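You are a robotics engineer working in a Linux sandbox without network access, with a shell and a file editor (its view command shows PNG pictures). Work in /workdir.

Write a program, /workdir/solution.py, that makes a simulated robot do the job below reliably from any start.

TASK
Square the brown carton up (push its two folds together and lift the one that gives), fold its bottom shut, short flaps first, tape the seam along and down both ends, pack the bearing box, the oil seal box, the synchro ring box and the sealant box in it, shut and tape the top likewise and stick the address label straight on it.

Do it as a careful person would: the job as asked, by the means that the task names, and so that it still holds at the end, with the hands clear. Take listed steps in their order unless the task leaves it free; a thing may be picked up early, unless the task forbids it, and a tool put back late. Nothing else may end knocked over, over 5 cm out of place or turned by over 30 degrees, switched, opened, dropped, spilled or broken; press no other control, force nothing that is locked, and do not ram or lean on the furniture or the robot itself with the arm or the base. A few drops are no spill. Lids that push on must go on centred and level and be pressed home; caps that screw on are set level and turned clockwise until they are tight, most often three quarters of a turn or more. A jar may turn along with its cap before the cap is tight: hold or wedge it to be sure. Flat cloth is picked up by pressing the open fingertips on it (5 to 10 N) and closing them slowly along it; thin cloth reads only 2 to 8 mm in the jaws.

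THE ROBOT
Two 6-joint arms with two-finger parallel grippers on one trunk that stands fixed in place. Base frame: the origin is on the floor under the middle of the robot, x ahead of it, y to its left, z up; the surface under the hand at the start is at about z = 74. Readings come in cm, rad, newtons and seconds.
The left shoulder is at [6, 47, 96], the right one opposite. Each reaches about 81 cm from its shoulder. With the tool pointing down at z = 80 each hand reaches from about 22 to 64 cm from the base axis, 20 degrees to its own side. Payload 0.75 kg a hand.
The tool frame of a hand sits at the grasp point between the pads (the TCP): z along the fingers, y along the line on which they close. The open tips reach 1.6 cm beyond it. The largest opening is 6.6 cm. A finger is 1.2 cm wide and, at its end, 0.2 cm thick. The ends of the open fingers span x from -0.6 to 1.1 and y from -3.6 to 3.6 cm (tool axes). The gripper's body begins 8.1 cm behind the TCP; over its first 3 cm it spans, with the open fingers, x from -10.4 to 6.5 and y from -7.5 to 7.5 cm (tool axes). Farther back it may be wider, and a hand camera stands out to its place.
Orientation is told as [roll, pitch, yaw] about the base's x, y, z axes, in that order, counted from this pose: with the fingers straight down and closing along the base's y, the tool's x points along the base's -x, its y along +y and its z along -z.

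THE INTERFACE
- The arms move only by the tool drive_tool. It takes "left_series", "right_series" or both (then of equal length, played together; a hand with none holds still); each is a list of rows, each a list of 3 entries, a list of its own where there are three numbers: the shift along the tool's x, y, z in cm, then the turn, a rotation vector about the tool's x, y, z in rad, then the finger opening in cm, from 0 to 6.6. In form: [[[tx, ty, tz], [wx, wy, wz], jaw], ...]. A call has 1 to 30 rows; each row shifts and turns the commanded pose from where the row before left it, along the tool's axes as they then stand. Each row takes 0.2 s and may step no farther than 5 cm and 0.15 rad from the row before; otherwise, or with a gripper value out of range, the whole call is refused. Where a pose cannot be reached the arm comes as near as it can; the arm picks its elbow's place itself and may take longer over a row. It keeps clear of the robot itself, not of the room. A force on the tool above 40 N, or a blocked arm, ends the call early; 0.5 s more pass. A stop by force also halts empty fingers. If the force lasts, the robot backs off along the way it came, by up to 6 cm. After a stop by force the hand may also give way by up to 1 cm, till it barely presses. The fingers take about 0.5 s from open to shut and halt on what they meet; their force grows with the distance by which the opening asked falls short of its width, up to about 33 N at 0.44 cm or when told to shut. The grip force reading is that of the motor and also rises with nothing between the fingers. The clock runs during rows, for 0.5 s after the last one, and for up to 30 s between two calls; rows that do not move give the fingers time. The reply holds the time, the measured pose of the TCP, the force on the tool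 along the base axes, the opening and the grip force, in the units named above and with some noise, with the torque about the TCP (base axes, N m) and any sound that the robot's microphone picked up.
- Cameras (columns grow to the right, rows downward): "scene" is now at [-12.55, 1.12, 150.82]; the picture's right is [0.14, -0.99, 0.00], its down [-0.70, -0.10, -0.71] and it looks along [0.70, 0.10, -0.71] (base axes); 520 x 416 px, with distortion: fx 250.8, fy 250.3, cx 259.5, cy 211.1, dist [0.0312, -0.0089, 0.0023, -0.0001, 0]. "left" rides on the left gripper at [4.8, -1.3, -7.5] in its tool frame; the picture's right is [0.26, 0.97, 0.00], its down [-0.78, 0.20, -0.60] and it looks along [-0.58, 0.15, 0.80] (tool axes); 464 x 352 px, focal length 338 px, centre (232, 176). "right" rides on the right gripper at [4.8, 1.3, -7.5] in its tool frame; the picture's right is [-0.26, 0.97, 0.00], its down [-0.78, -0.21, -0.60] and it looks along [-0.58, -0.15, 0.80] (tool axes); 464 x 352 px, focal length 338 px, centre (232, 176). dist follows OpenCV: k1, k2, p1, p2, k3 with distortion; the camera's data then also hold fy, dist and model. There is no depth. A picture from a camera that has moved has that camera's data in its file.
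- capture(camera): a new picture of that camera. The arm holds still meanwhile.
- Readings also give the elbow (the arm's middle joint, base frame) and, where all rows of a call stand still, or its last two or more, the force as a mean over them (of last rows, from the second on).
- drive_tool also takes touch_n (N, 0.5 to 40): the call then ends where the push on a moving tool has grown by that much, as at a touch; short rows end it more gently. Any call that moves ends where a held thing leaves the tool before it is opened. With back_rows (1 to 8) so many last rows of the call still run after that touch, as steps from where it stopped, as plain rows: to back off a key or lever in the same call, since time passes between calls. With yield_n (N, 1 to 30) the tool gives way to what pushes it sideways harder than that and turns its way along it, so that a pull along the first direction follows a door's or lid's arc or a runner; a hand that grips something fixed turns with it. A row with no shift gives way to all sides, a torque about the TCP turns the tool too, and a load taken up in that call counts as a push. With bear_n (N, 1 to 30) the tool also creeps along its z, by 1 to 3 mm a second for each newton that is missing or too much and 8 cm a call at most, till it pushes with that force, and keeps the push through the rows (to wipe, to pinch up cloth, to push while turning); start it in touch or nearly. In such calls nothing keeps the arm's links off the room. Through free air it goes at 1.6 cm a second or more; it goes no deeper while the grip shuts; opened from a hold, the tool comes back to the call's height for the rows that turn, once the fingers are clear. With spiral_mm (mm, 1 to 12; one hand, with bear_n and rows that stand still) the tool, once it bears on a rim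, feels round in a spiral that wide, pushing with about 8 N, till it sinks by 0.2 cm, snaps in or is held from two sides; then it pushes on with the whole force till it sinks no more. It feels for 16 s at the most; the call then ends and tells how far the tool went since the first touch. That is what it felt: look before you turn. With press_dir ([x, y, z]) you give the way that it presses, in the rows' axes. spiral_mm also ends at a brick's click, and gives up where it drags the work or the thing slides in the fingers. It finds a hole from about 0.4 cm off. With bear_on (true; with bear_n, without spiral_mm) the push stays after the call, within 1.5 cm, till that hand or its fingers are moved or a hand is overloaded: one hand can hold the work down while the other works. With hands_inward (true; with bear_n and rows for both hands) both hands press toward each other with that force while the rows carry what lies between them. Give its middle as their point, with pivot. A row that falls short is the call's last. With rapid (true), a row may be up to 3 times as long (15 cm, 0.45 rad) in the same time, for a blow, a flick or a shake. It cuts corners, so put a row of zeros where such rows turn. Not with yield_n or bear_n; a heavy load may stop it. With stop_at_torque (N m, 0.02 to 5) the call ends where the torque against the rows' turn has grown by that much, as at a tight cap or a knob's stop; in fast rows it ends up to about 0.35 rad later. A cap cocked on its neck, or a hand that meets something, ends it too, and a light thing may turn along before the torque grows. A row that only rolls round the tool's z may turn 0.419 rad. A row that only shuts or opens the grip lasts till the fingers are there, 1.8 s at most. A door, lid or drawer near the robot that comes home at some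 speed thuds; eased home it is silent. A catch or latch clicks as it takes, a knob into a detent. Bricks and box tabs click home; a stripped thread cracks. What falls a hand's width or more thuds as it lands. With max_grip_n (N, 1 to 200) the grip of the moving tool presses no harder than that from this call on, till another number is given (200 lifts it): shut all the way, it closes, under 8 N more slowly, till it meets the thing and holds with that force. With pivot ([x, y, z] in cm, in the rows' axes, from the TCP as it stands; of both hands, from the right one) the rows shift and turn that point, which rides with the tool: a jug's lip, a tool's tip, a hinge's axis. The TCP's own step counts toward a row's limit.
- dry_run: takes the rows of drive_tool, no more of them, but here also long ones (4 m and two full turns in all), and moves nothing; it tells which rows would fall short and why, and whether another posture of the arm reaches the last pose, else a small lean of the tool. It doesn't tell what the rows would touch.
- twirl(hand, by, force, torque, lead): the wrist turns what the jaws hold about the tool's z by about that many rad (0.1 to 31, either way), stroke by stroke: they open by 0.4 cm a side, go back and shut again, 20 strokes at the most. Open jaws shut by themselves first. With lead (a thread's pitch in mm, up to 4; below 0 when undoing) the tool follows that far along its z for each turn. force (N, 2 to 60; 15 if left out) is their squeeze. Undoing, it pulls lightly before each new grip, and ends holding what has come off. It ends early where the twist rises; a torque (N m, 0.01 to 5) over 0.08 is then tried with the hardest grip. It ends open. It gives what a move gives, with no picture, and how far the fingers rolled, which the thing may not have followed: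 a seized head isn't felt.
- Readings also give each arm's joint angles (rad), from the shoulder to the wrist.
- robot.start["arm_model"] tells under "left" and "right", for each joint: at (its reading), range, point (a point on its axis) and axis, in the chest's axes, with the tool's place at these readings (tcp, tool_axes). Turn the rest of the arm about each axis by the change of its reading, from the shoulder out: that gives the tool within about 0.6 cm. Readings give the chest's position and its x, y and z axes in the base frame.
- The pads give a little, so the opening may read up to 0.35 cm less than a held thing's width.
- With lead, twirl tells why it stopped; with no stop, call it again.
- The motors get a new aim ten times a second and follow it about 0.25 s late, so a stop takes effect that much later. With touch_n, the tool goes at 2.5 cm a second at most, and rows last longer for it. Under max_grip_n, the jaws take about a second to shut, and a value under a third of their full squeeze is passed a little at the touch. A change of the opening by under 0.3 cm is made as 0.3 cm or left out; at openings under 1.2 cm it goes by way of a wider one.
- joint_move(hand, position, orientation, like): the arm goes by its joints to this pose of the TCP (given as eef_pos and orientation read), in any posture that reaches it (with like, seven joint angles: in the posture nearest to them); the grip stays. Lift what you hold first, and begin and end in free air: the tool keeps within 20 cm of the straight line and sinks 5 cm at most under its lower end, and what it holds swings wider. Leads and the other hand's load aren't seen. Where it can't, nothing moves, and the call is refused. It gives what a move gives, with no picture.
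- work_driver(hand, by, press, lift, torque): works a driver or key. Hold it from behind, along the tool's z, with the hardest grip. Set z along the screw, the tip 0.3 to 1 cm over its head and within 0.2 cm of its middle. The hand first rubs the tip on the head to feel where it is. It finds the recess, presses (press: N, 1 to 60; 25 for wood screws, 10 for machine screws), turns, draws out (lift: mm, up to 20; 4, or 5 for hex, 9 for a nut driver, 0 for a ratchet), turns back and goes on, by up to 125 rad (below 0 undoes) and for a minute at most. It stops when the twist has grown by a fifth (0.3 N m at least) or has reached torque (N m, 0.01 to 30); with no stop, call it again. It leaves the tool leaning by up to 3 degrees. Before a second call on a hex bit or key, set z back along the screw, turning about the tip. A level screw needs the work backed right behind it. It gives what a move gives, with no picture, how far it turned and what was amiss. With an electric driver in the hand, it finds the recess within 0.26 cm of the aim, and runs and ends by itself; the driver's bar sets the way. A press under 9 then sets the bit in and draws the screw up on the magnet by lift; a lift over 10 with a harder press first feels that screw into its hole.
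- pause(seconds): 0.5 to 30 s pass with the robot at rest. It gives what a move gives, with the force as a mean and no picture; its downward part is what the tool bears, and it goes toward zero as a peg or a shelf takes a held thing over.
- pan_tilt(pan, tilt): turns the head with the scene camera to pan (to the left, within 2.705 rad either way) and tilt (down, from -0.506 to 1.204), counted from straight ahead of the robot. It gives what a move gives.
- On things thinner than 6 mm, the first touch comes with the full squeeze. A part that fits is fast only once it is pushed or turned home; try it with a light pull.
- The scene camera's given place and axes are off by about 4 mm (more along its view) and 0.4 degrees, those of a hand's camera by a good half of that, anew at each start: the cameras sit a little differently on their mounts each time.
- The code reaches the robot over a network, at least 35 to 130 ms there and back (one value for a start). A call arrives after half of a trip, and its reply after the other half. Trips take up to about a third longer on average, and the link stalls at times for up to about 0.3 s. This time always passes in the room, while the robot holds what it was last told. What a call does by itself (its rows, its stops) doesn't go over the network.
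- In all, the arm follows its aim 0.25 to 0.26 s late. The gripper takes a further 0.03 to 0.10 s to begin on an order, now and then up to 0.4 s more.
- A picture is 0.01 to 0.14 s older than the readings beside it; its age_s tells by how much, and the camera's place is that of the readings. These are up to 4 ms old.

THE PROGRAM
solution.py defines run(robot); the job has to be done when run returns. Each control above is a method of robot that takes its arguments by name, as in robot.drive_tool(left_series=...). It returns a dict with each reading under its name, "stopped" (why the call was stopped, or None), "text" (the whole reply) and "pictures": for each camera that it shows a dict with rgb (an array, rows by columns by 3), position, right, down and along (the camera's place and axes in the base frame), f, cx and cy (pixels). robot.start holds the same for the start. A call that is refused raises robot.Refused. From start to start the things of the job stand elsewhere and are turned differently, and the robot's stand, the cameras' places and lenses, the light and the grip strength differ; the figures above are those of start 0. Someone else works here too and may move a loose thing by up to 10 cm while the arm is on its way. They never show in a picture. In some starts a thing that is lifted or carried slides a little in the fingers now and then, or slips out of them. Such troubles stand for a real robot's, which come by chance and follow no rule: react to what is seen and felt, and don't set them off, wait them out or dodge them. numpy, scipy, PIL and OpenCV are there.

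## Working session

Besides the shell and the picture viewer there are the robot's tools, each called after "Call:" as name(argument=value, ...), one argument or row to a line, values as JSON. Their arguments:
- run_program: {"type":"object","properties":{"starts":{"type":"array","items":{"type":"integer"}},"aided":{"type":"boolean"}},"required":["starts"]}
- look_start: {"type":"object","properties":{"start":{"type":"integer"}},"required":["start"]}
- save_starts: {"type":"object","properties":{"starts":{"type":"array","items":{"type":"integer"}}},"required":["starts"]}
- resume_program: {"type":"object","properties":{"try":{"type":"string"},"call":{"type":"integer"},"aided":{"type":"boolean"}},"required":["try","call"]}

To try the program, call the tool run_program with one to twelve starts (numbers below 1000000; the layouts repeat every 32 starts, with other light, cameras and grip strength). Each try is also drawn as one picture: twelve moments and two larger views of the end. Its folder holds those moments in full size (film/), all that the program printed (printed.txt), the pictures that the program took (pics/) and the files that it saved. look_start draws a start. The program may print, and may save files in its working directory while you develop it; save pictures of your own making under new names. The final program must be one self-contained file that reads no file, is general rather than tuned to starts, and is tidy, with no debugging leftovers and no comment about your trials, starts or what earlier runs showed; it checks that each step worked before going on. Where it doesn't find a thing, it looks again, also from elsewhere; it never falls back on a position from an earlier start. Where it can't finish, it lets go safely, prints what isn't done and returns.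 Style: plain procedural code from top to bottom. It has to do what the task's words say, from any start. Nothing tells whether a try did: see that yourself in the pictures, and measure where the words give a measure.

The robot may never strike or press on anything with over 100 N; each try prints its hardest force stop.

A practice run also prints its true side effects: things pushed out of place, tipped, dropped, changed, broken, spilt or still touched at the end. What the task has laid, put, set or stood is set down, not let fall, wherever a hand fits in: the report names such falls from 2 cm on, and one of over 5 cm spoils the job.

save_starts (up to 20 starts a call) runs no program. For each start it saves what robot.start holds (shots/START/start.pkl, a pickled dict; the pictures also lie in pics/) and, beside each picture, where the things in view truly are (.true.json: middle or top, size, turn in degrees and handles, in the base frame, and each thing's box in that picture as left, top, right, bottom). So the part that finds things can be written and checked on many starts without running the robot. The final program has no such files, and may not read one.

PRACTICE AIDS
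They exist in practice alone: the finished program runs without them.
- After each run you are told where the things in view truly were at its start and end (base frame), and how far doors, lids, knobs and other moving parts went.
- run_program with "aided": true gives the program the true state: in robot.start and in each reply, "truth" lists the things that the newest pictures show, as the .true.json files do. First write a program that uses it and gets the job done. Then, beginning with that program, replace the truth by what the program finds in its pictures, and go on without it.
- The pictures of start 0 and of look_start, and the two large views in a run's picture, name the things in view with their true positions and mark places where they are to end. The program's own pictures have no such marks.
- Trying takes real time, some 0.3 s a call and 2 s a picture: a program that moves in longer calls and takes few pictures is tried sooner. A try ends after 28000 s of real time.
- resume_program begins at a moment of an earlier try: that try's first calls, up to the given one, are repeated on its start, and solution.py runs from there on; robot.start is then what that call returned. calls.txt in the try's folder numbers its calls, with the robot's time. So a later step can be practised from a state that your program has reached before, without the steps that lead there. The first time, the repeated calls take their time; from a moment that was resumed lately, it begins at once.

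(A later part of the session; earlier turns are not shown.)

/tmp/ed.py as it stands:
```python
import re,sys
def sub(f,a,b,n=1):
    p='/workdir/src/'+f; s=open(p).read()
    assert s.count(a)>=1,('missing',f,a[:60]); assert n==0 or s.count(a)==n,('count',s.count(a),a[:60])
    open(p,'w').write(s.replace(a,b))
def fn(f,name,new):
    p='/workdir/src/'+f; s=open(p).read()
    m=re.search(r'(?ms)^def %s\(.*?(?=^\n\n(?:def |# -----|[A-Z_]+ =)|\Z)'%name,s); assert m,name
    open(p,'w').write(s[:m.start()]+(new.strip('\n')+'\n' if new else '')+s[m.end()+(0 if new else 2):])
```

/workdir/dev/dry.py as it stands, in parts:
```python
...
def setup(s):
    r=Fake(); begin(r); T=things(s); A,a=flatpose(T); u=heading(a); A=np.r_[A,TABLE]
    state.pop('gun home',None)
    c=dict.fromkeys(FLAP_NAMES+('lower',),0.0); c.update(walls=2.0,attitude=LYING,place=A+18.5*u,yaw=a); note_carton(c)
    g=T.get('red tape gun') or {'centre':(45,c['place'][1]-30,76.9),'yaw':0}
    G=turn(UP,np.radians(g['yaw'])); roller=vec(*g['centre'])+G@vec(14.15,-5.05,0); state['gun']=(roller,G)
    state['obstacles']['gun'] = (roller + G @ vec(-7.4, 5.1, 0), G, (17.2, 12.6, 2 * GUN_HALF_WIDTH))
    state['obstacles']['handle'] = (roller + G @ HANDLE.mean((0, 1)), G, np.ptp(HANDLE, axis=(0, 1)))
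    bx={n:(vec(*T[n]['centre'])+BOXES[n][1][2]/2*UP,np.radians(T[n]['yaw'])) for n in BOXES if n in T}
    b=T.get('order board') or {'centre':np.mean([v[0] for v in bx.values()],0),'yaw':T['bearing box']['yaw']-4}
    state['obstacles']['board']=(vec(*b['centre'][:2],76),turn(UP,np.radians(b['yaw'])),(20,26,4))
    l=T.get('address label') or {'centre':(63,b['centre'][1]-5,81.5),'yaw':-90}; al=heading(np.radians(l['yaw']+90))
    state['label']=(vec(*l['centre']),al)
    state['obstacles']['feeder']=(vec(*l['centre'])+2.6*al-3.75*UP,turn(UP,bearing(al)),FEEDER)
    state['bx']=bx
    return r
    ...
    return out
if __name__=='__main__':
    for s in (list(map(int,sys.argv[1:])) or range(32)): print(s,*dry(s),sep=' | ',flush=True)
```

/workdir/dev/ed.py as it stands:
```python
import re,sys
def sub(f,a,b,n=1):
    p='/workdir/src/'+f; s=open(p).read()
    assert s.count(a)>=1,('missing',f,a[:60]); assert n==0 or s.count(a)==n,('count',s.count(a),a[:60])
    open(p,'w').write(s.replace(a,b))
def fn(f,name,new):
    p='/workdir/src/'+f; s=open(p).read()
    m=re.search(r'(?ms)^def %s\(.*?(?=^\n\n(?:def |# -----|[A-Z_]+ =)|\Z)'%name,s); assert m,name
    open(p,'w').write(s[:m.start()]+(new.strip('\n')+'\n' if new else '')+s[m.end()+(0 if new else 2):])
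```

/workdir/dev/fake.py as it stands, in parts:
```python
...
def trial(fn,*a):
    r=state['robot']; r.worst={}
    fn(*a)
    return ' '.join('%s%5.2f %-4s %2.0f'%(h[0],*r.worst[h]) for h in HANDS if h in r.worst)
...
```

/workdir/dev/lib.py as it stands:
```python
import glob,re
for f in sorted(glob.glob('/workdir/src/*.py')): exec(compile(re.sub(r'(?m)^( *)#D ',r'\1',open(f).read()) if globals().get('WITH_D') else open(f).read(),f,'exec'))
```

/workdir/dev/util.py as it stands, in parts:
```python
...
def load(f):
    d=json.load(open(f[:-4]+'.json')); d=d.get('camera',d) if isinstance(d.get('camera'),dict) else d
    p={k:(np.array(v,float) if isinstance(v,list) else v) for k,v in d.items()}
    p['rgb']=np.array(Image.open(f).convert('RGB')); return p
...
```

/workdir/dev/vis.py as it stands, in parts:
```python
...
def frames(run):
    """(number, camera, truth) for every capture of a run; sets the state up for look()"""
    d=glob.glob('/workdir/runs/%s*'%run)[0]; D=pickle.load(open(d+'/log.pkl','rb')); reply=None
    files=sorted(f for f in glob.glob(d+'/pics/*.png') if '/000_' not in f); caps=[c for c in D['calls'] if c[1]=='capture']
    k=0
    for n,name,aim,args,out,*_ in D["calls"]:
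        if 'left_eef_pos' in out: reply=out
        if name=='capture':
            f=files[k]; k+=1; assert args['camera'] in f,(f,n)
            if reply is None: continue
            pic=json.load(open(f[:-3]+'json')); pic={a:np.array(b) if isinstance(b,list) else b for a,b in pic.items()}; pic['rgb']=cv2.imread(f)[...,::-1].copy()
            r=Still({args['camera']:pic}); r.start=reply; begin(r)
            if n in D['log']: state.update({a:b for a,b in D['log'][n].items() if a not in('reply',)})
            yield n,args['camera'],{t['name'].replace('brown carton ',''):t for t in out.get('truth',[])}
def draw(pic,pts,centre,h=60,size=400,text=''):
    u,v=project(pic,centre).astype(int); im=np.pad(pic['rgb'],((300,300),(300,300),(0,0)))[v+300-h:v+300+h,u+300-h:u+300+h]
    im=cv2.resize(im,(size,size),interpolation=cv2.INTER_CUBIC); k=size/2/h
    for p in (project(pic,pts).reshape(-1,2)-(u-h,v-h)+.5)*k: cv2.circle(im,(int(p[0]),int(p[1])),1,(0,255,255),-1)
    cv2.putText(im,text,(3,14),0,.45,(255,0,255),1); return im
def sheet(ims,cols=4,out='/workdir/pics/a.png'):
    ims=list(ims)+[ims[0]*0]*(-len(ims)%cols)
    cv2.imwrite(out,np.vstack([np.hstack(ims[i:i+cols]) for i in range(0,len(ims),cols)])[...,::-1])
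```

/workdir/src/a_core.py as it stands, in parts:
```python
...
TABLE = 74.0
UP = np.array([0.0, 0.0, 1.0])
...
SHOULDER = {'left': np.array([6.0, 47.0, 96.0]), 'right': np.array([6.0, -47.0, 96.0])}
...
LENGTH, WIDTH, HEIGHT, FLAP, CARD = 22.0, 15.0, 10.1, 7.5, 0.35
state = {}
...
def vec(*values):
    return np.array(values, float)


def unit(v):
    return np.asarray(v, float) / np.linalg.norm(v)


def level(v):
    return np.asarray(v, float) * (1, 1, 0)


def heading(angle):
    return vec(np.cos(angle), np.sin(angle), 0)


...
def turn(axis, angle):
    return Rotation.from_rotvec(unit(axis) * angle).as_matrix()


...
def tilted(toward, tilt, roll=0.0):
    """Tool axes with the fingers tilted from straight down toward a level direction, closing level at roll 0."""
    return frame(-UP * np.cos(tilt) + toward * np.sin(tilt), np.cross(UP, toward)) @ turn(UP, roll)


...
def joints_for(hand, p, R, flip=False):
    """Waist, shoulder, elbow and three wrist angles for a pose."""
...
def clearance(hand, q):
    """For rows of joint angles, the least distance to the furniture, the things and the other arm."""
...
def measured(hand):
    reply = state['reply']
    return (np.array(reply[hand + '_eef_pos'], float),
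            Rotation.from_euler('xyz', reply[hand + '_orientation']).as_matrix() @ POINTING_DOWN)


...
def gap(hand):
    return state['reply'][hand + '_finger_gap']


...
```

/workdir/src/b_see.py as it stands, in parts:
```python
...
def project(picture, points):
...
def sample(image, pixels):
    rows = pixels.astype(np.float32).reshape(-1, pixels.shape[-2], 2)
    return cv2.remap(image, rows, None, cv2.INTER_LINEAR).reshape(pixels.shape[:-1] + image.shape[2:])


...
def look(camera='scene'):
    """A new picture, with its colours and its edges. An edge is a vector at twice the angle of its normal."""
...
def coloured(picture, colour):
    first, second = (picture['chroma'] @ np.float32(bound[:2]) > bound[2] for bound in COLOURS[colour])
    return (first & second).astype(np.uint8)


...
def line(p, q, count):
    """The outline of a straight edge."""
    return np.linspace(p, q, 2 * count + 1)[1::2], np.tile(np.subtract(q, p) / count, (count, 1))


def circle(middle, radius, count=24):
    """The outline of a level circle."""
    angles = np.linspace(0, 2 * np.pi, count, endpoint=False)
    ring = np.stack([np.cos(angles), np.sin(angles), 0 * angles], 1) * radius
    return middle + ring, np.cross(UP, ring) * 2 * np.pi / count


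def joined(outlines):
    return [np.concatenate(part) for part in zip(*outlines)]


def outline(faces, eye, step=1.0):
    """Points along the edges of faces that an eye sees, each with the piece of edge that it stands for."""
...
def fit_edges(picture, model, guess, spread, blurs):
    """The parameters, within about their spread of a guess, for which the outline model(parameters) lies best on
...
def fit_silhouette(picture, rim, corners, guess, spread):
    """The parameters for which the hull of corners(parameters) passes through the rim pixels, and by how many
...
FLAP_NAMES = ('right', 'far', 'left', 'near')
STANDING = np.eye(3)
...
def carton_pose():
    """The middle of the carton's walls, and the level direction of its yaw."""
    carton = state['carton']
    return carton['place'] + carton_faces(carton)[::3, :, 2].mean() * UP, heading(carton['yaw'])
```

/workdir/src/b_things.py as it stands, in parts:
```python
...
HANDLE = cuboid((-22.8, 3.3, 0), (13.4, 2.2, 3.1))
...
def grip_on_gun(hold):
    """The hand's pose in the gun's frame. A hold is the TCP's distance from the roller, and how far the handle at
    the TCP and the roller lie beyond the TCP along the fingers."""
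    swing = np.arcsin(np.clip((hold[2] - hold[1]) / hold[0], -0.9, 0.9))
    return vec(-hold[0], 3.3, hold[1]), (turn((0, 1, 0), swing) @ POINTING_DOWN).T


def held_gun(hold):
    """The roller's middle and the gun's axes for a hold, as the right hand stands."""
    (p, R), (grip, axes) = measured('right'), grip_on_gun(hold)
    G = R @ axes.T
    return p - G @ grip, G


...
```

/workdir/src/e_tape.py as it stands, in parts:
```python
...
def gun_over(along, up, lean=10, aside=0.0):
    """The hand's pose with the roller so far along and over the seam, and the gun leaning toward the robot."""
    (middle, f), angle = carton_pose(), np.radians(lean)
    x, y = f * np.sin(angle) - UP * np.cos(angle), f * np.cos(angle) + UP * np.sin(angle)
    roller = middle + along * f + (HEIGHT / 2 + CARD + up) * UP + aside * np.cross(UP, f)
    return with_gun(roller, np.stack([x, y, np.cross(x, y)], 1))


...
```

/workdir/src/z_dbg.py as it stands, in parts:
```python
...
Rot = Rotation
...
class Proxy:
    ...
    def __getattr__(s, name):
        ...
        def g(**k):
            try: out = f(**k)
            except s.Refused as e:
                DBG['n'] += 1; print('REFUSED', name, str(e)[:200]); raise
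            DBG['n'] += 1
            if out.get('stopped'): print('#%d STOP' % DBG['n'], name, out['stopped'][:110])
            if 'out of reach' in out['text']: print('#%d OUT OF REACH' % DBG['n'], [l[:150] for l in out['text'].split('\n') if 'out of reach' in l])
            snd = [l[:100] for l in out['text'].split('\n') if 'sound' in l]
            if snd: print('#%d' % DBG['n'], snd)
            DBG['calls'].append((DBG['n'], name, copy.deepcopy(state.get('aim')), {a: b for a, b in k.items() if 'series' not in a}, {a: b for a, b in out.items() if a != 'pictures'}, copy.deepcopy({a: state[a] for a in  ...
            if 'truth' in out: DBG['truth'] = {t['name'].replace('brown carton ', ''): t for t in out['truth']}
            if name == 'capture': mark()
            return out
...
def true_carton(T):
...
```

```bash
cd /workdir && cat > /tmp/e.py <<'E'
exec(open('/workdir/dev/ed.py').read())
fn('b_things.py','fit_hold','')
fn('b_things.py','see_handle','''
def see_handle(hold):
    """The hold on the gun as the hand's camera sees it, or None."""
    picture = look('right')
    p, R = measured('right')
    front = np.maximum(HANDLE.reshape(-1, 3), (-24.5, -9, -9))

    def corners(trial):
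        grip, axes = grip_on_gun(trial)
        return p + trial[4] * R[:, 1] + (front - grip) @ (R @ turn(UP, trial[3]) @ axes.T).T

    red = cv2.morphologyEx(coloured(picture, 'red'), cv2.MORPH_OPEN, np.ones((5, 5)))
    rims = [rim[:, 0] for rim in cv2.findContours(red, cv2.RETR_EXTERNAL, cv2.CHAIN_APPROX_NONE)[0] if rim[..., 1].min() < 3]
    rim = max(rims, key=len, default=[])
    if len(rim) < 300:
        return None
    found, miss = fit_silhouette(picture, rim[rim.min(1) > 3][::4], corners, np.r_[hold, 0, 0], vec(1, 1, 3, 0.1, 0.2))
    #D print('   handle', found.round(2), 'miss %.1f' % miss)
    return found[:3] if miss < 3 else None
''')
fn('b_things.py','see_held_gun','''
def see_held_gun(hold):
    """The hold on the gun as the scene camera sees it, edge on, and the share of its outline that is found."""
    picture = look()
    roller, G = held_gun(hold)
    edges = [outline(HANDLE, (picture['position'] - roller) @ G), line((0.8, -0.9, -2.4), (0.8, -0.9, 2.4), 8)]
    for side in (-2.4, 2.4):
        edges += [line((0, -1.2, side), (-6, 1, side), 8), line((-7, 2, side), (-13, 1, side), 8)]
    points, pieces = joined(edges)

    def model(trial):
        roller, G = held_gun(trial)
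        return roller + points @ G.T, pieces @ G.T

    return max((fit_edges(picture, model, hold + vec(0, 0, aside), vec(0.8, 0.8, 1.5), (2.5, 1.0)) for aside in (-2.5, 0, 2.5)),
               key=lambda fit: fit[1])
''')
E
python3 /tmp/e.py; sed -i 's/^exec(open(.\/workdir\/dev\/lib.py.).read())/WITH_D=globals().get("WITH_D");exec(open("\/workdir\/dev\/lib.py").read())/' dev/vis.py; cat > /tmp/t1.py <<'E'
WITH_D=1
exec(open('/workdir/dev/vis.py').read())
for run in ('089_start12','089_start20','081_start15','080_start15'):
  try:
    for n,cam,T in frames(run):
      if cam!='right' or 'red tape gun' not in T or not 1.5<gap('right')<2.7: continue
      p,R=measured('right'); t=T['red tape gun'];h=vec(*t['handles'][0]); c=vec(*t['centre']); d=R.T@(c-h); hh=R.T@(h-p); z0=hh[2]-hh[0]*d[2]/d[0]
      print(run[:3],n,'true %.1f %.1f %.1f'%(23.5-hh[0],z0,z0+18.4*d[2]/-d[0]),end=''); see_handle(vec(18.3,-.7,1))
  except Exception as e: print(run,repr(e))
E
python3 /tmp/t1.py
```

```text
089 160 true 18.5 0.7 0.2   handle [17.41  0.29 -8.58  0.    0.19] miss 3.7
089 163 true 18.6 0.7 -0.1   handle [17.35  0.26 -7.91  0.01  0.09] miss 3.5
089 180 true 18.9 0.8 0.2   handle [ 16.78  -0.   -15.15  -0.21  -0.05] miss 6.9
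089 187 true 19.1 0.9 1.3   handle [17.71  1.2  -5.03 -0.16  0.28] miss 3.9
089 196 true 19.7 1.2 -0.6   handle [ 17.57   0.69 -12.41  -0.31   0.48] miss 4.2
089 221 true 18.7 -0.1 0.9   handle [ 19.16  -2.21 -19.4   -0.2    0.09] miss 9.2
089 224 true 18.7 -0.1 0.8   handle [17.92 -0.7  -3.96 -0.11 -0.02] miss 4.2
089 241 true 18.8 -0.2 1.4   handle [19.49  0.26  1.39 -0.08 -0.52] miss 3.3
089 248 true 18.8 -0.3 0.4   handle [18.24 -0.64 -5.19 -0.16  0.03] miss 3.7
089 257 true 18.3 -0.5 0.8   handle [17.87 -0.93 -4.29 -0.13  0.15] miss 4.3
081 125 true 18.3 0.0 1.5   handle [18.11  0.63 -1.45  0.01  0.  ] miss 2.8
080 124 true 18.5 -1.0 1.5   handle [18.38 -0.31 -1.17 -0.04  0.15] miss 3.9
080 485 true 18.8 -1.1 1.1   handle [18.3  -0.67 -2.47 -0.    0.2 ] miss 4.3
```

```bash
cd /workdir && cat > /tmp/t1.py <<'E'
exec(open('/workdir/dev/vis.py').read())
ims=[]
for run,ns in (('089_start12',(160,196)),('089_start20',(221,248))):
    for n,cam,T in frames(run):
      if n not in ns: continue
      pic=look('right'); im=pic['rgb'].copy()
      red = cv2.morphologyEx(coloured(pic, 'red'), cv2.MORPH_OPEN, np.ones((5, 5)))
      cv2.drawContours(im,cv2.findContours(red, cv2.RETR_EXTERNAL, cv2.CHAIN_APPROX_NONE)[0],-1,(0,255,0),1)
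      t=T['red tape gun'];h=vec(*t['handles'][0]); c=vec(*t['centre']); p,R=measured('right'); d=R.T@(c-h); hh=R.T@(h-p); z0=hh[2]-hh[0]*d[2]/d[0]
      r,G=held_gun(vec(23.5-hh[0],z0,z0+18.4*d[2]/-d[0]))
      pts=outline(np.maximum(HANDLE,(-24.5,-9,-9)),(pic['position']-r)@G,.3)[0]
      for q in project(pic,r+pts@G.T): cv2.circle(im,(int(q[0]),int(q[1])),1,(0,255,255),-1)
      ims.append(im[:,90:])
sheet(ims,4)
E
python3 /tmp/t1.py
```

```text
(no output)
```

View /workdir/pics/a.png

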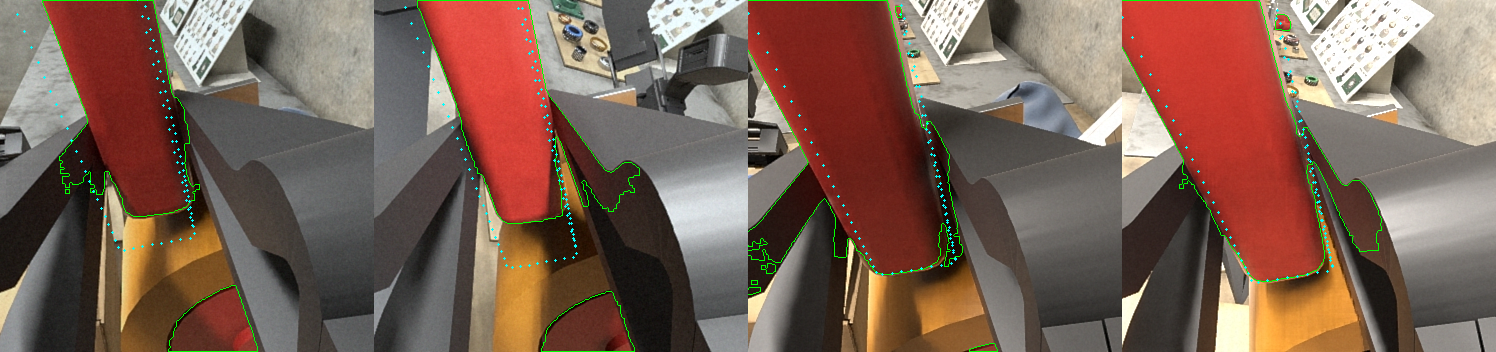

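```bash
cd /workdir && cat > /tmp/e.py <<'E'
exec(open('/workdir/dev/ed.py').read())
sub('b_things.py',"red = cv2.morphologyEx(coloured(picture, 'red'), cv2.MORPH_OPEN, np.ones((5, 5)))","red = cv2.morphologyEx(coloured(picture, 'red') & (picture['hsv'][..., 1] > 0.55), cv2.MORPH_OPEN, np.ones((9, 9)))")
sub('b_things.py',"front = np.maximum(HANDLE.reshape(-1, 3), (-24.5, -9, -9))","front = np.array([(x, 3.3 + y * side, z) for x in (-24.5, -16.1) for side in (-1, 1) for y, z in ((0.8, 1.55), (1.1, 1.2), (1.1, -1.2))])")
E
python3 /tmp/e.py; cat > /tmp/t1.py <<'E'
WITH_D=1
exec(open('/workdir/dev/vis.py').read())
for run in ('089_start12','089_start20','081_start15','080_start15'):
    for n,cam,T in frames(run):
      if cam!='right' or 'red tape gun' not in T or not 1.5<gap('right')<2.7: continue
      p,R=measured('right'); t=T['red tape gun'];h=vec(*t['handles'][0]); c=vec(*t['centre']); d=R.T@(c-h); hh=R.T@(h-p); z0=hh[2]-hh[0]*d[2]/d[0]
      print(run[:3],n,'true %.1f %.1f %.1f'%(23.5-hh[0],z0,z0+18.4*d[2]/-d[0]),end=''); see_handle(vec(18.3,-.7,1))
E
python3 /tmp/t1.py
```

```text
089 160 true 18.5 0.7 0.2   handle [18.43  1.82  1.83  0.    0.13] miss 0.7
089 163 true 18.6 0.7 -0.1   handle [18.37  1.79  1.54  0.    0.05] miss 0.6
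089 180 true 18.9 0.8 0.2   handle [18.9   2.16  1.89 -0.09 -0.1 ] miss 0.5
089 187 true 19.1 0.9 1.3   handle [18.71  1.79  2.82 -0.02  0.  ] miss 0.5
089 196 true 19.7 1.2 -0.6   handle [18.77  1.7   2.58  0.04  0.04] miss 0.9
089 221 true 18.7 -0.1 0.9   handle [18.54 -0.25  1.05 -0.   -0.35] miss 1.2
089 224 true 18.7 -0.1 0.8   handle [18.54 -0.25  0.84 -0.01 -0.35] miss 1.2
089 241 true 18.8 -0.2 1.4   handle [19.16  0.01  1.19 -0.09 -0.53] miss 1.0
089 248 true 18.8 -0.3 0.4   handle [18.71 -0.31 -0.14 -0.04 -0.28] miss 0.6
089 257 true 18.3 -0.5 0.8   handle [18.69 -0.32  0.85 -0.01 -0.3 ] miss 0.4
081 125 true 18.3 0.0 1.5   handle [18.78  1.07  1.73  0.   -0.03] miss 1.1
080 124 true 18.5 -1.0 1.5   handle [19.09 -0.01  2.25  0.01 -0.01] miss 1.1
080 485 true 18.8 -1.1 1.1   handle [19.69  0.    2.6   0.03  0.05] miss 1.9
```

```bash
cd /workdir && cat > /tmp/t1.py <<'E'
exec(open('/workdir/dev/vis.py').read())
ims=[]
for run,lo in (('089_start12',227),('089_start20',280),('081_start15',900)):
    for n,cam,T in frames(run):
      if n<lo or cam!='scene': continue
      pic=look(); middle,f=carton_pose()
      if 'dd' in globals() and dd==run: 
        nn, top = np.cross(UP, f), middle + (HEIGHT / 2 + CARD) * UP
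        seam = top + np.linspace(-10, 10, 21)[:, None] * f
        print(n,[(sample(pic['chroma'], project(pic, seam+s*nn)).sum(1)).round(2) for s in (-5,0,5)])
        ims.append(draw(pic,seam[::5],middle+3*UP,h=55,size=500,text=str(n))); break
      dd=run
sheet(ims,len(ims))
E
python3 /tmp/t1.py
```

```text
228 [array([0.37, 0.37, 0.38, 0.38, 0.38, 0.39, 0.4 , 0.4 , 0.41, 0.41, 0.41, 0.42, 0.42, 0.42, 0.42, 0.41, 0.42, 0.42, 0.42, 0.42, 0.39], dtype=float32), array([0.39, 0.39, 0.4 , 0.41, 0.39, 0.4 , 0.4 , 0.4 , 0.39, 0.4 , 0.41, 0.41, 0.42, 0.42, 0.42, 0.45, 0.67, 1.04, 1.15, 1.16, 1.15], dtype=float32), array([0.34, 0.36, 0.36, 0.36, 0.36, 0.36, 0.36, 0.37, 0.37, 0.38, 0.39, 0.39, 0.39, 0.4 , 0.4 , 0.4 , 0.4 , 0.4 , 0.41, 0.41, 0.39], dtype=float32)]
290 [array([0.39, 0.41, 0.4 , 0.41, 0.42, 0.42, 0.43, 0.44, 0.43, 0.43, 0.43, 0.45, 0.44, 0.43, 0.44, 0.45, 0.44, 0.44, 0.43, 0.41, 0.33], dtype=float32), array([1.04, 1.1 , 1.13, 1.15, 1.13, 1.13, 1.13, 1.13, 1.15, 1.14, 1.15, 1.18, 1.17, 1.2 , 1.17, 1.1 , 0.8 , 0.51, 0.45, 0.43, 0.4 ], dtype=float32), array([0.37, 0.39, 0.39, 0.39, 0.4 , 0.39, 0.39, 0.4 , 0.41, 0.41, 0.41, 0.43, 0.43, 0.43, 0.43, 0.43, 0.43, 0.43, 0.43, 0.43, 0.41], dtype=float32)]
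```

View /workdir/pics/a.png

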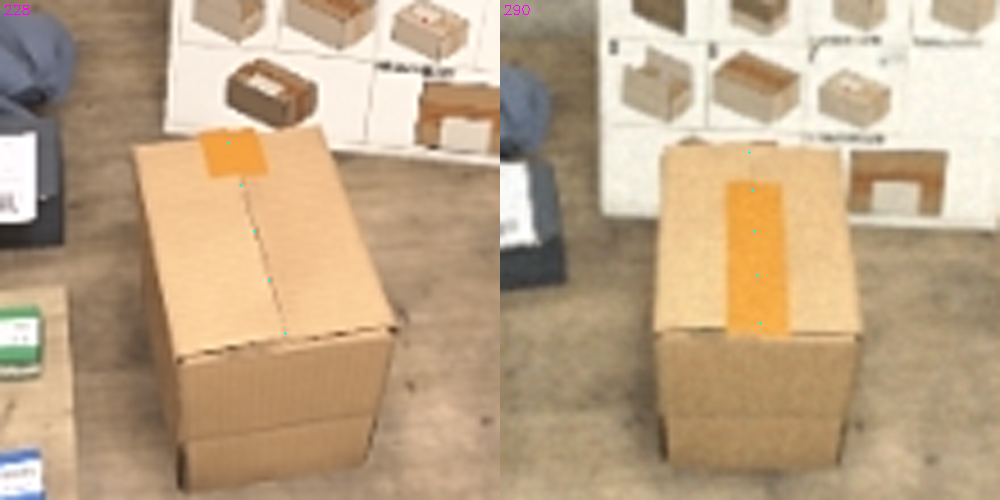

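```bash
cd /workdir && cat > /tmp/t4.py <<'E'
exec(open('/workdir/dev/vis.py').read())
def trace(run,a,b,every=1):
    D=pickle.load(open(glob.glob('/workdir/runs/%s'%run)[0]+'/log.pkl','rb')); C=None; texts=set()
    for n,name,aim,args,out,*_ in D['calls']:
        T={t['name'].replace('brown carton ',''):t for t in out.get('truth',[])}
        try: o,R,th=true_carton(T); C=o+R@vec(11+7.5*np.cos(th),0,7.5*np.sin(th)); f=unit(level(R[:,0]))*np.sign(R[0,0])
        except Exception: pass
        if a<=n<=b and 'right_eef_pos' in out and 'red tape gun' in T and n%every==0:
            state['reply']=out; p,R=measured('right'); t=T['red tape gun']; B=np.stack([f,np.cross(UP,f),UP])
            d = vec(*t['centre']) - vec(*t['handles'][0]); Gm=held_gun(vec(18,0,0))[1]
            G = Rot.align_vectors([d, Gm[:, 1]], [vec(9.35, 1.7, 0), vec(0, 1, 0)], weights=[10, 1])[0].as_matrix()
            r=B@(vec(*t['centre'])+G@vec(14.15,-5.05,0)-C-5.4*UP); x=B@G[:,0]; z=B@G[:,2]
            print(n,'roller',r.round(1),'lean %.0f side %.0f'%(np.degrees(np.arctan2(x[0],-x[2])),np.degrees(np.arcsin(x[1]))),'F',(B@vec(*out['right_contact_force'])).round(0),'lag',(B@(p-aim['right'][0])).round(1),out['right_finger_gap'],t.get('yaw'),t.get('tilt'))
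            texts|={l.split(':')[0] for l in out['text'].split('\n')}
    return texts
if __name__=='__main__':
    trace('089_start12',166,184); print(); print(trace('089_start20',227,245))
E
python3 /tmp/t4.py
```

```text
166 roller [12.8 -0.6 -5.2] lean 13 side -1 F [15.  5. -8.] lag [ 0.7 -0.1 -3.2] 2.19 -5.0 90
167 roller [12.7 -0.7 -4.9] lean 13 side -1 F [17.  6. -7.] lag [ 1.  -0.4 -3. ] 2.19 -4.0 90
168 roller [12.6 -0.8 -4.9] lean 14 side -1 F [16.  4. -8.] lag [ 1.4 -0.9 -2.8] 2.19 -3.0 91
169 roller [12.7 -0.6 -4.9] lean 15 side -1 F [16.  4. -7.] lag [ 1.7 -1.  -2.7] 2.21 -3.0 91
170 roller [12.7 -0.4 -5.1] lean 17 side -1 F [17.  4. -8.] lag [ 1.8 -1.  -2.7] 2.25 -3.0 91
171 roller [12.8 -0.2 -5.2] lean 18 side -0 F [18.  4. -8.] lag [ 1.8 -1.1 -2.8] 2.32 -2.0 91
172 roller [12.6 -0.3 -4.7] lean 19 side -1 F [  6.  -0. -11.] lag [ 1.6 -1.1 -3.3] 2.32 -2.0 91
173 roller [12.8 -0.1 -3.2] lean 19 side -0 F [  6.   0. -10.] lag [ 1.6 -1.  -3.4] 2.32 -1.0 91
174 roller [12.6 -0.  -2.4] lean 18 side -0 F [  6.   0. -11.] lag [ 1.7 -0.9 -3.7] 2.32 -1.0 91
175 roller [12.8  0.1 -0.8] lean 19 side 0 F [  7.   1. -10.] lag [ 1.6 -0.8 -3.4] 2.32 0.0 92
176 roller [11.8  0.3  0.4] lean 17 side 0 F [ 3. -0. -7.] lag [ 1.3 -0.6 -2.9] 2.32 2.0 92
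177 roller [11.8  0.5  0.5] lean 17 side 0 F [  4.   0. -10.] lag [ 1.  -0.2 -3.3] 2.32 0.0 91
178 roller [12.6  0.1 -0.4] lean 21 side -0 F [12.  6. -5.] lag [ 0.9  0.  -2.7] 2.25 -1.0 91
179 roller [11.8 -0.7  0.6] lean 24 side -1 F [16.  3. -3.] lag [ 1.4 -0.5 -2.5] 2.25 -2.0 91
181 roller [ 6.5 -0.8  1.4] lean 18 side -6 F [11.  5. -1.] lag [ 0.4  0.2 -1.5] 2.16 -16.0 86
182 roller [ 6.4 -1.7  1.5] lean 23 side -6 F [7. 4. 3.] lag [ 0.2  0.1 -0.8] 2.16 -17.0 86
183 roller [ 5.  -2.6  1.2] lean 26 side -8 F [8. 2. 6.] lag [ 0.5 -0.1 -0.4] 2.16 -20.0 84
184 roller [ 2.4 -2.7  1.2] lean 26 side -9 F [7. 3. 6.] lag [ 0.6 -0.2  0. ] 2.16 -20.0 84

227 roller [12.7  0.6 -4.1] lean 13 side 1 F [15.  8. -7.] lag [ 0.9 -0.2 -3.1] 2.18 -7.0 90
228 roller [12.7  0.5 -4.1] lean 13 side 1 F [14.  7. -6.] lag [ 1.4 -0.6 -3. ] 2.18 -6.0 90
229 roller [12.6  0.8 -4.2] lean 14 side 1 F [17.  7. -7.] lag [ 1.8 -1.  -2.9] 2.19 -7.0 90
230 roller [12.8  0.8 -4.2] lean 15 side 0 F [17.  7. -6.] lag [ 2.1 -1.1 -2.9] 2.21 -10.0 89
231 roller [12.6  0.9 -4.2] lean 16 side 1 F [19.  8. -6.] lag [ 2.6 -1.2 -2.8] 2.23 -9.0 89
232 roller [12.9  0.7 -4.2] lean 18 side 0 F [18.  6. -6.] lag [ 2.7 -1.4 -2.7] 2.28 -8.0 89
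233 roller [13.   0.9 -4. ] lean 19 side 1 F [ 12.   2. -11.] lag [ 2.5 -1.4 -3.5] 2.34 -9.0 89
234 roller [12.7  1.2 -2.7] lean 19 side 1 F [  6.   1. -10.] lag [ 2.1 -1.1 -3.8] 2.34 -9.0 89
235 roller [12.7  1.3 -1.4] lean 19 side 1 F [  6.   1. -11.] lag [ 1.9 -0.8 -3.8] 2.34 -9.0 89
236 roller [12.3  1.4  0.3] lean 18 side 1 F [ 8.  2. -6.] lag [ 1.4 -0.5 -3.3] 2.34 -7.0 89
237 roller [12.1  1.5  0.4] lean 18 side 1 F [ 4.  1. -9.] lag [ 1.1 -0.2 -3.6] 2.34 -8.0 89
238 roller [12.1  1.4  1.3] lean 18 side 1 F [ 8.  2. -7.] lag [ 0.9  0.1 -3.6] 2.31 -7.0 90
239 roller [12.   1.7  0.3] lean 20 side 3 F [15.  8. -5.] lag [ 1.2 -0.1 -2.9] 2.24 -2.0 91
240 roller [12.   0.7  0.9] lean 24 side 2 F [18.  7. -7.] lag [ 2.2 -0.9 -3. ] 2.24 -5.0 91
242 roller [5.8 1.3 1.7] lean 20 side -1 F [10.  8. -2.] lag [ 0.1  0.4 -2. ] 2.19 -15.0 86
243 roller [5.5 0.8 1.6] lean 22 side 1 F [8. 7. 1.] lag [-0.   0.5 -1.3] 2.17 -8.0 88
244 roller [5.  0.6 1.4] lean 26 side 2 F [8. 6. 2.] lag [ 0.3  0.2 -0.9] 2.17 -6.0 90
245 roller [3.8 0.5 1.5] lean 27 side 3 F [13.  5.  4.] lag [ 1.8 -0.6 -0.4] 2.17 -4.0 92
{'left_elbow', 'right_elbow', 'left_finger_gap', 'left_moment', 'clock', 'right_grasp_force', 'chest axes', "right joints allow a turn about the tool's z of", 'left_eef_pos', 'heard', 'right_moment', 'right_orientation', 'right_finger_gap', 'left_joint angles', 'head pan, tilt', 'stops so far', 'left_grasp_force', 'left_contact_force', 'right_joint angles', 'chest position', 'left_orientation', 'right_eef_pos', 'right_contact_force'}
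```

```bash
cd /workdir && cat > /tmp/t5.py <<'E'
import pickle,glob,collections
for run in ('089_start12','089_start20','081_start15','080_start15'):
    D=pickle.load(open('/workdir/runs/%s/log.pkl'%run,'rb'))
    print(run,[(c[0],l[7:60]) for c in D['calls'] for l in c[4]['text'].split('\n') if l.startswith('heard')][:30])
print([k for k in D['calls'][5][4]])
E
python3 /tmp/t5.py
```

```text
089_start12 [(169, 'rip'), (173, 'rip'), (175, 'rip'), (177, 'rip'), (181, 'rip'), (190, 'snap')]
089_start20 [(230, 'rip'), (234, 'rip'), (244, 'snap, rip'), (246, 'rip'), (249, 'rip'), (250, 'rip'), (251, 'rip'), (252, 'rip'), (253, 'rip'), (274, 'snap')]
081_start15 [(134, 'rip'), (139, 'rip'), (145, 'rip'), (147, 'rip'), (149, 'rip'), (152, 'rip'), (153, 'rip'), (154, 'rip'), (155, 'rip'), (157, 'rip'), (158, 'rip'), (164, 'rip'), (165, 'snap')]
080_start15 [(141, 'rip'), (143, 'rip'), (144, 'rip'), (145, 'rip'), (148, 'rip'), (150, 'rip'), (151, 'rip'), (152, 'rip'), (153, 'rip'), (160, 'rip'), (161, 'snap'), (494, 'rip'), (495, 'rip'), (497, 'rip'), (501, 'rip'), (503, 'rip'), (504, 'rip'), (509, 'rip'), (510, 'rip'), (511, 'rip'), (513, 'rip'), (514, 'rip'), (523, 'snap, rip'), (530, 'snap'), (575, 'thud, thud')]
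['stopped', 'text', 'clock', 'left_eef_pos', 'left_orientation', 'left_contact_force', 'left_moment', 'left_finger_gap', 'left_grasp_force', 'left_joint angles', 'left_elbow', 'right_eef_pos', 'right_orientation', 'right_contact_force', 'right_moment', 'right_finger_gap', 'right_grasp_force', 'right_joint angles', 'right_elbow', "right joints allow a turn about the tool's z of", 'chest position', 'chest axes', 'head pan, tilt', 'truth']
```

```bash
cd /workdir
sed -i "s/if 'sound' in l\]/if l.startswith('heard') and 'thud' in l]/" src/z_dbg.py; cat > /tmp/t3.py <<'E'
exec(open('/workdir/dev/lib.py').read())
state['hold']=vec(18.5,0,1); state['obstacles']={'table': (vec(60, 0, TABLE - 10), np.eye(3), (200, 300, 20)),'robot base': (vec(-2.2, 0, 73.3), np.eye(3), (40, 120, 20))}
joints=lambda h: joints_for('left',vec(30,50,108),tilted(heading(0),.5))
for y,yaw in ((-11,.06),(-11,-.05),(-11,.17),(-20,.06)):
  for low in (0,90):
    state['carton']=dict(dict.fromkeys(FLAP_NAMES,90.),lower=low,walls=90,attitude=STANDING,place=vec(42,y,74),yaw=yaw); o=[]
    for pl in ((14,-4,0),(14,-4,5),(10,3,10),(-14,-4,52),(-10,-4,58),(-14,-4,58),(-14,-4,64)):
        p,R=gun_over(*pl); q=joints_for('right',p+2.5*UP,R); o.append('%2.0f %4.1f %4.1f %4.1f c%.0f'%(np.linalg.norm(p+2.5*UP-20*R[:,2]-SHOULDER['right']),*q[3:],clearance('right',q)[0]))
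    print(y,yaw,low,' | '.join(o))
E
python3 /tmp/t3.py
```

```text
-11 0.06 0 59  1.5  1.3  1.6 c25 | 57  1.5  1.3  1.4 c25 | 54  1.5  1.3  1.3 c32 | 20  2.3  0.9 -0.4 c14 | 21  2.3  1.0 -0.5 c13 | 18  2.5  1.0 -0.6 c13 | 17  2.6  1.0 -0.8 c11
-11 0.06 90 57  1.6  1.3  1.4 c17 | 56  1.6  1.3  1.2 c18 | 52  1.6  1.3  1.1 c25 | 18  2.5  1.2 -0.7 c7 | 19  2.4  1.3 -0.8 c5 | 17  2.6  1.3 -0.9 c5 | 16  2.7  1.4 -1.0 c3
-11 -0.05 0 56  1.6  1.2  1.5 c25 | 55  1.6  1.2  1.3 c25 | 52  1.6  1.2  1.3 c32 | 21  2.7  0.8 -0.6 c14 | 22  2.6  0.9 -0.7 c13 | 20  2.8  0.9 -0.8 c13 | 19  2.9  0.9 -1.0 c11
-11 -0.05 90 55  1.6  1.2  1.3 c17 | 53  1.6  1.2  1.1 c18 | 50  1.7  1.2  1.1 c25 | 19  2.8  1.2 -0.8 c7 | 20  2.7  1.2 -0.9 c5 | 19  2.9  1.2 -0.9 c5 | 18  3.0  1.3 -1.1 c3
-11 0.17 0 61  1.5  1.4  1.8 c22 | 60  1.5  1.4  1.6 c25 | 56  1.5  1.4  1.4 c31 | 19  2.0  1.1 -0.2 c14 | 21  2.0  1.2 -0.4 c13 | 18  2.1  1.1 -0.4 c13 | 16  2.2  1.1 -0.6 c11
-11 0.17 90 60  1.5  1.4  1.6 c17 | 58  1.5  1.4  1.3 c18 | 54  1.6  1.4  1.2 c25 | 17  2.2  1.3 -0.6 c7 | 19  2.1  1.4 -0.7 c5 | 16  2.2  1.4 -0.8 c5 | 15  2.3  1.5 -1.0 c3
-20 0.06 0 57  1.5  1.5  1.5 c25 | 55  1.5  1.5  1.3 c25 | 52  1.5  1.5  1.3 c32 | 15  1.9  1.2 -0.1 c14 | 16  1.9  1.3 -0.3 c13 | 13  1.9  1.2 -0.3 c13 | 11  2.1  1.2 -0.5 c11
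-20 0.06 90 55  1.5  1.5  1.3 c17 | 54  1.6  1.5  1.1 c18 | 50  1.6  1.4  1.1 c25 | 11  2.0  1.4 -0.6 c7 | 14  2.0  1.5 -0.8 c5 | 10  2.1  1.5 -0.9 c5 |  9  2.2  1.6 -1.2 c3
```

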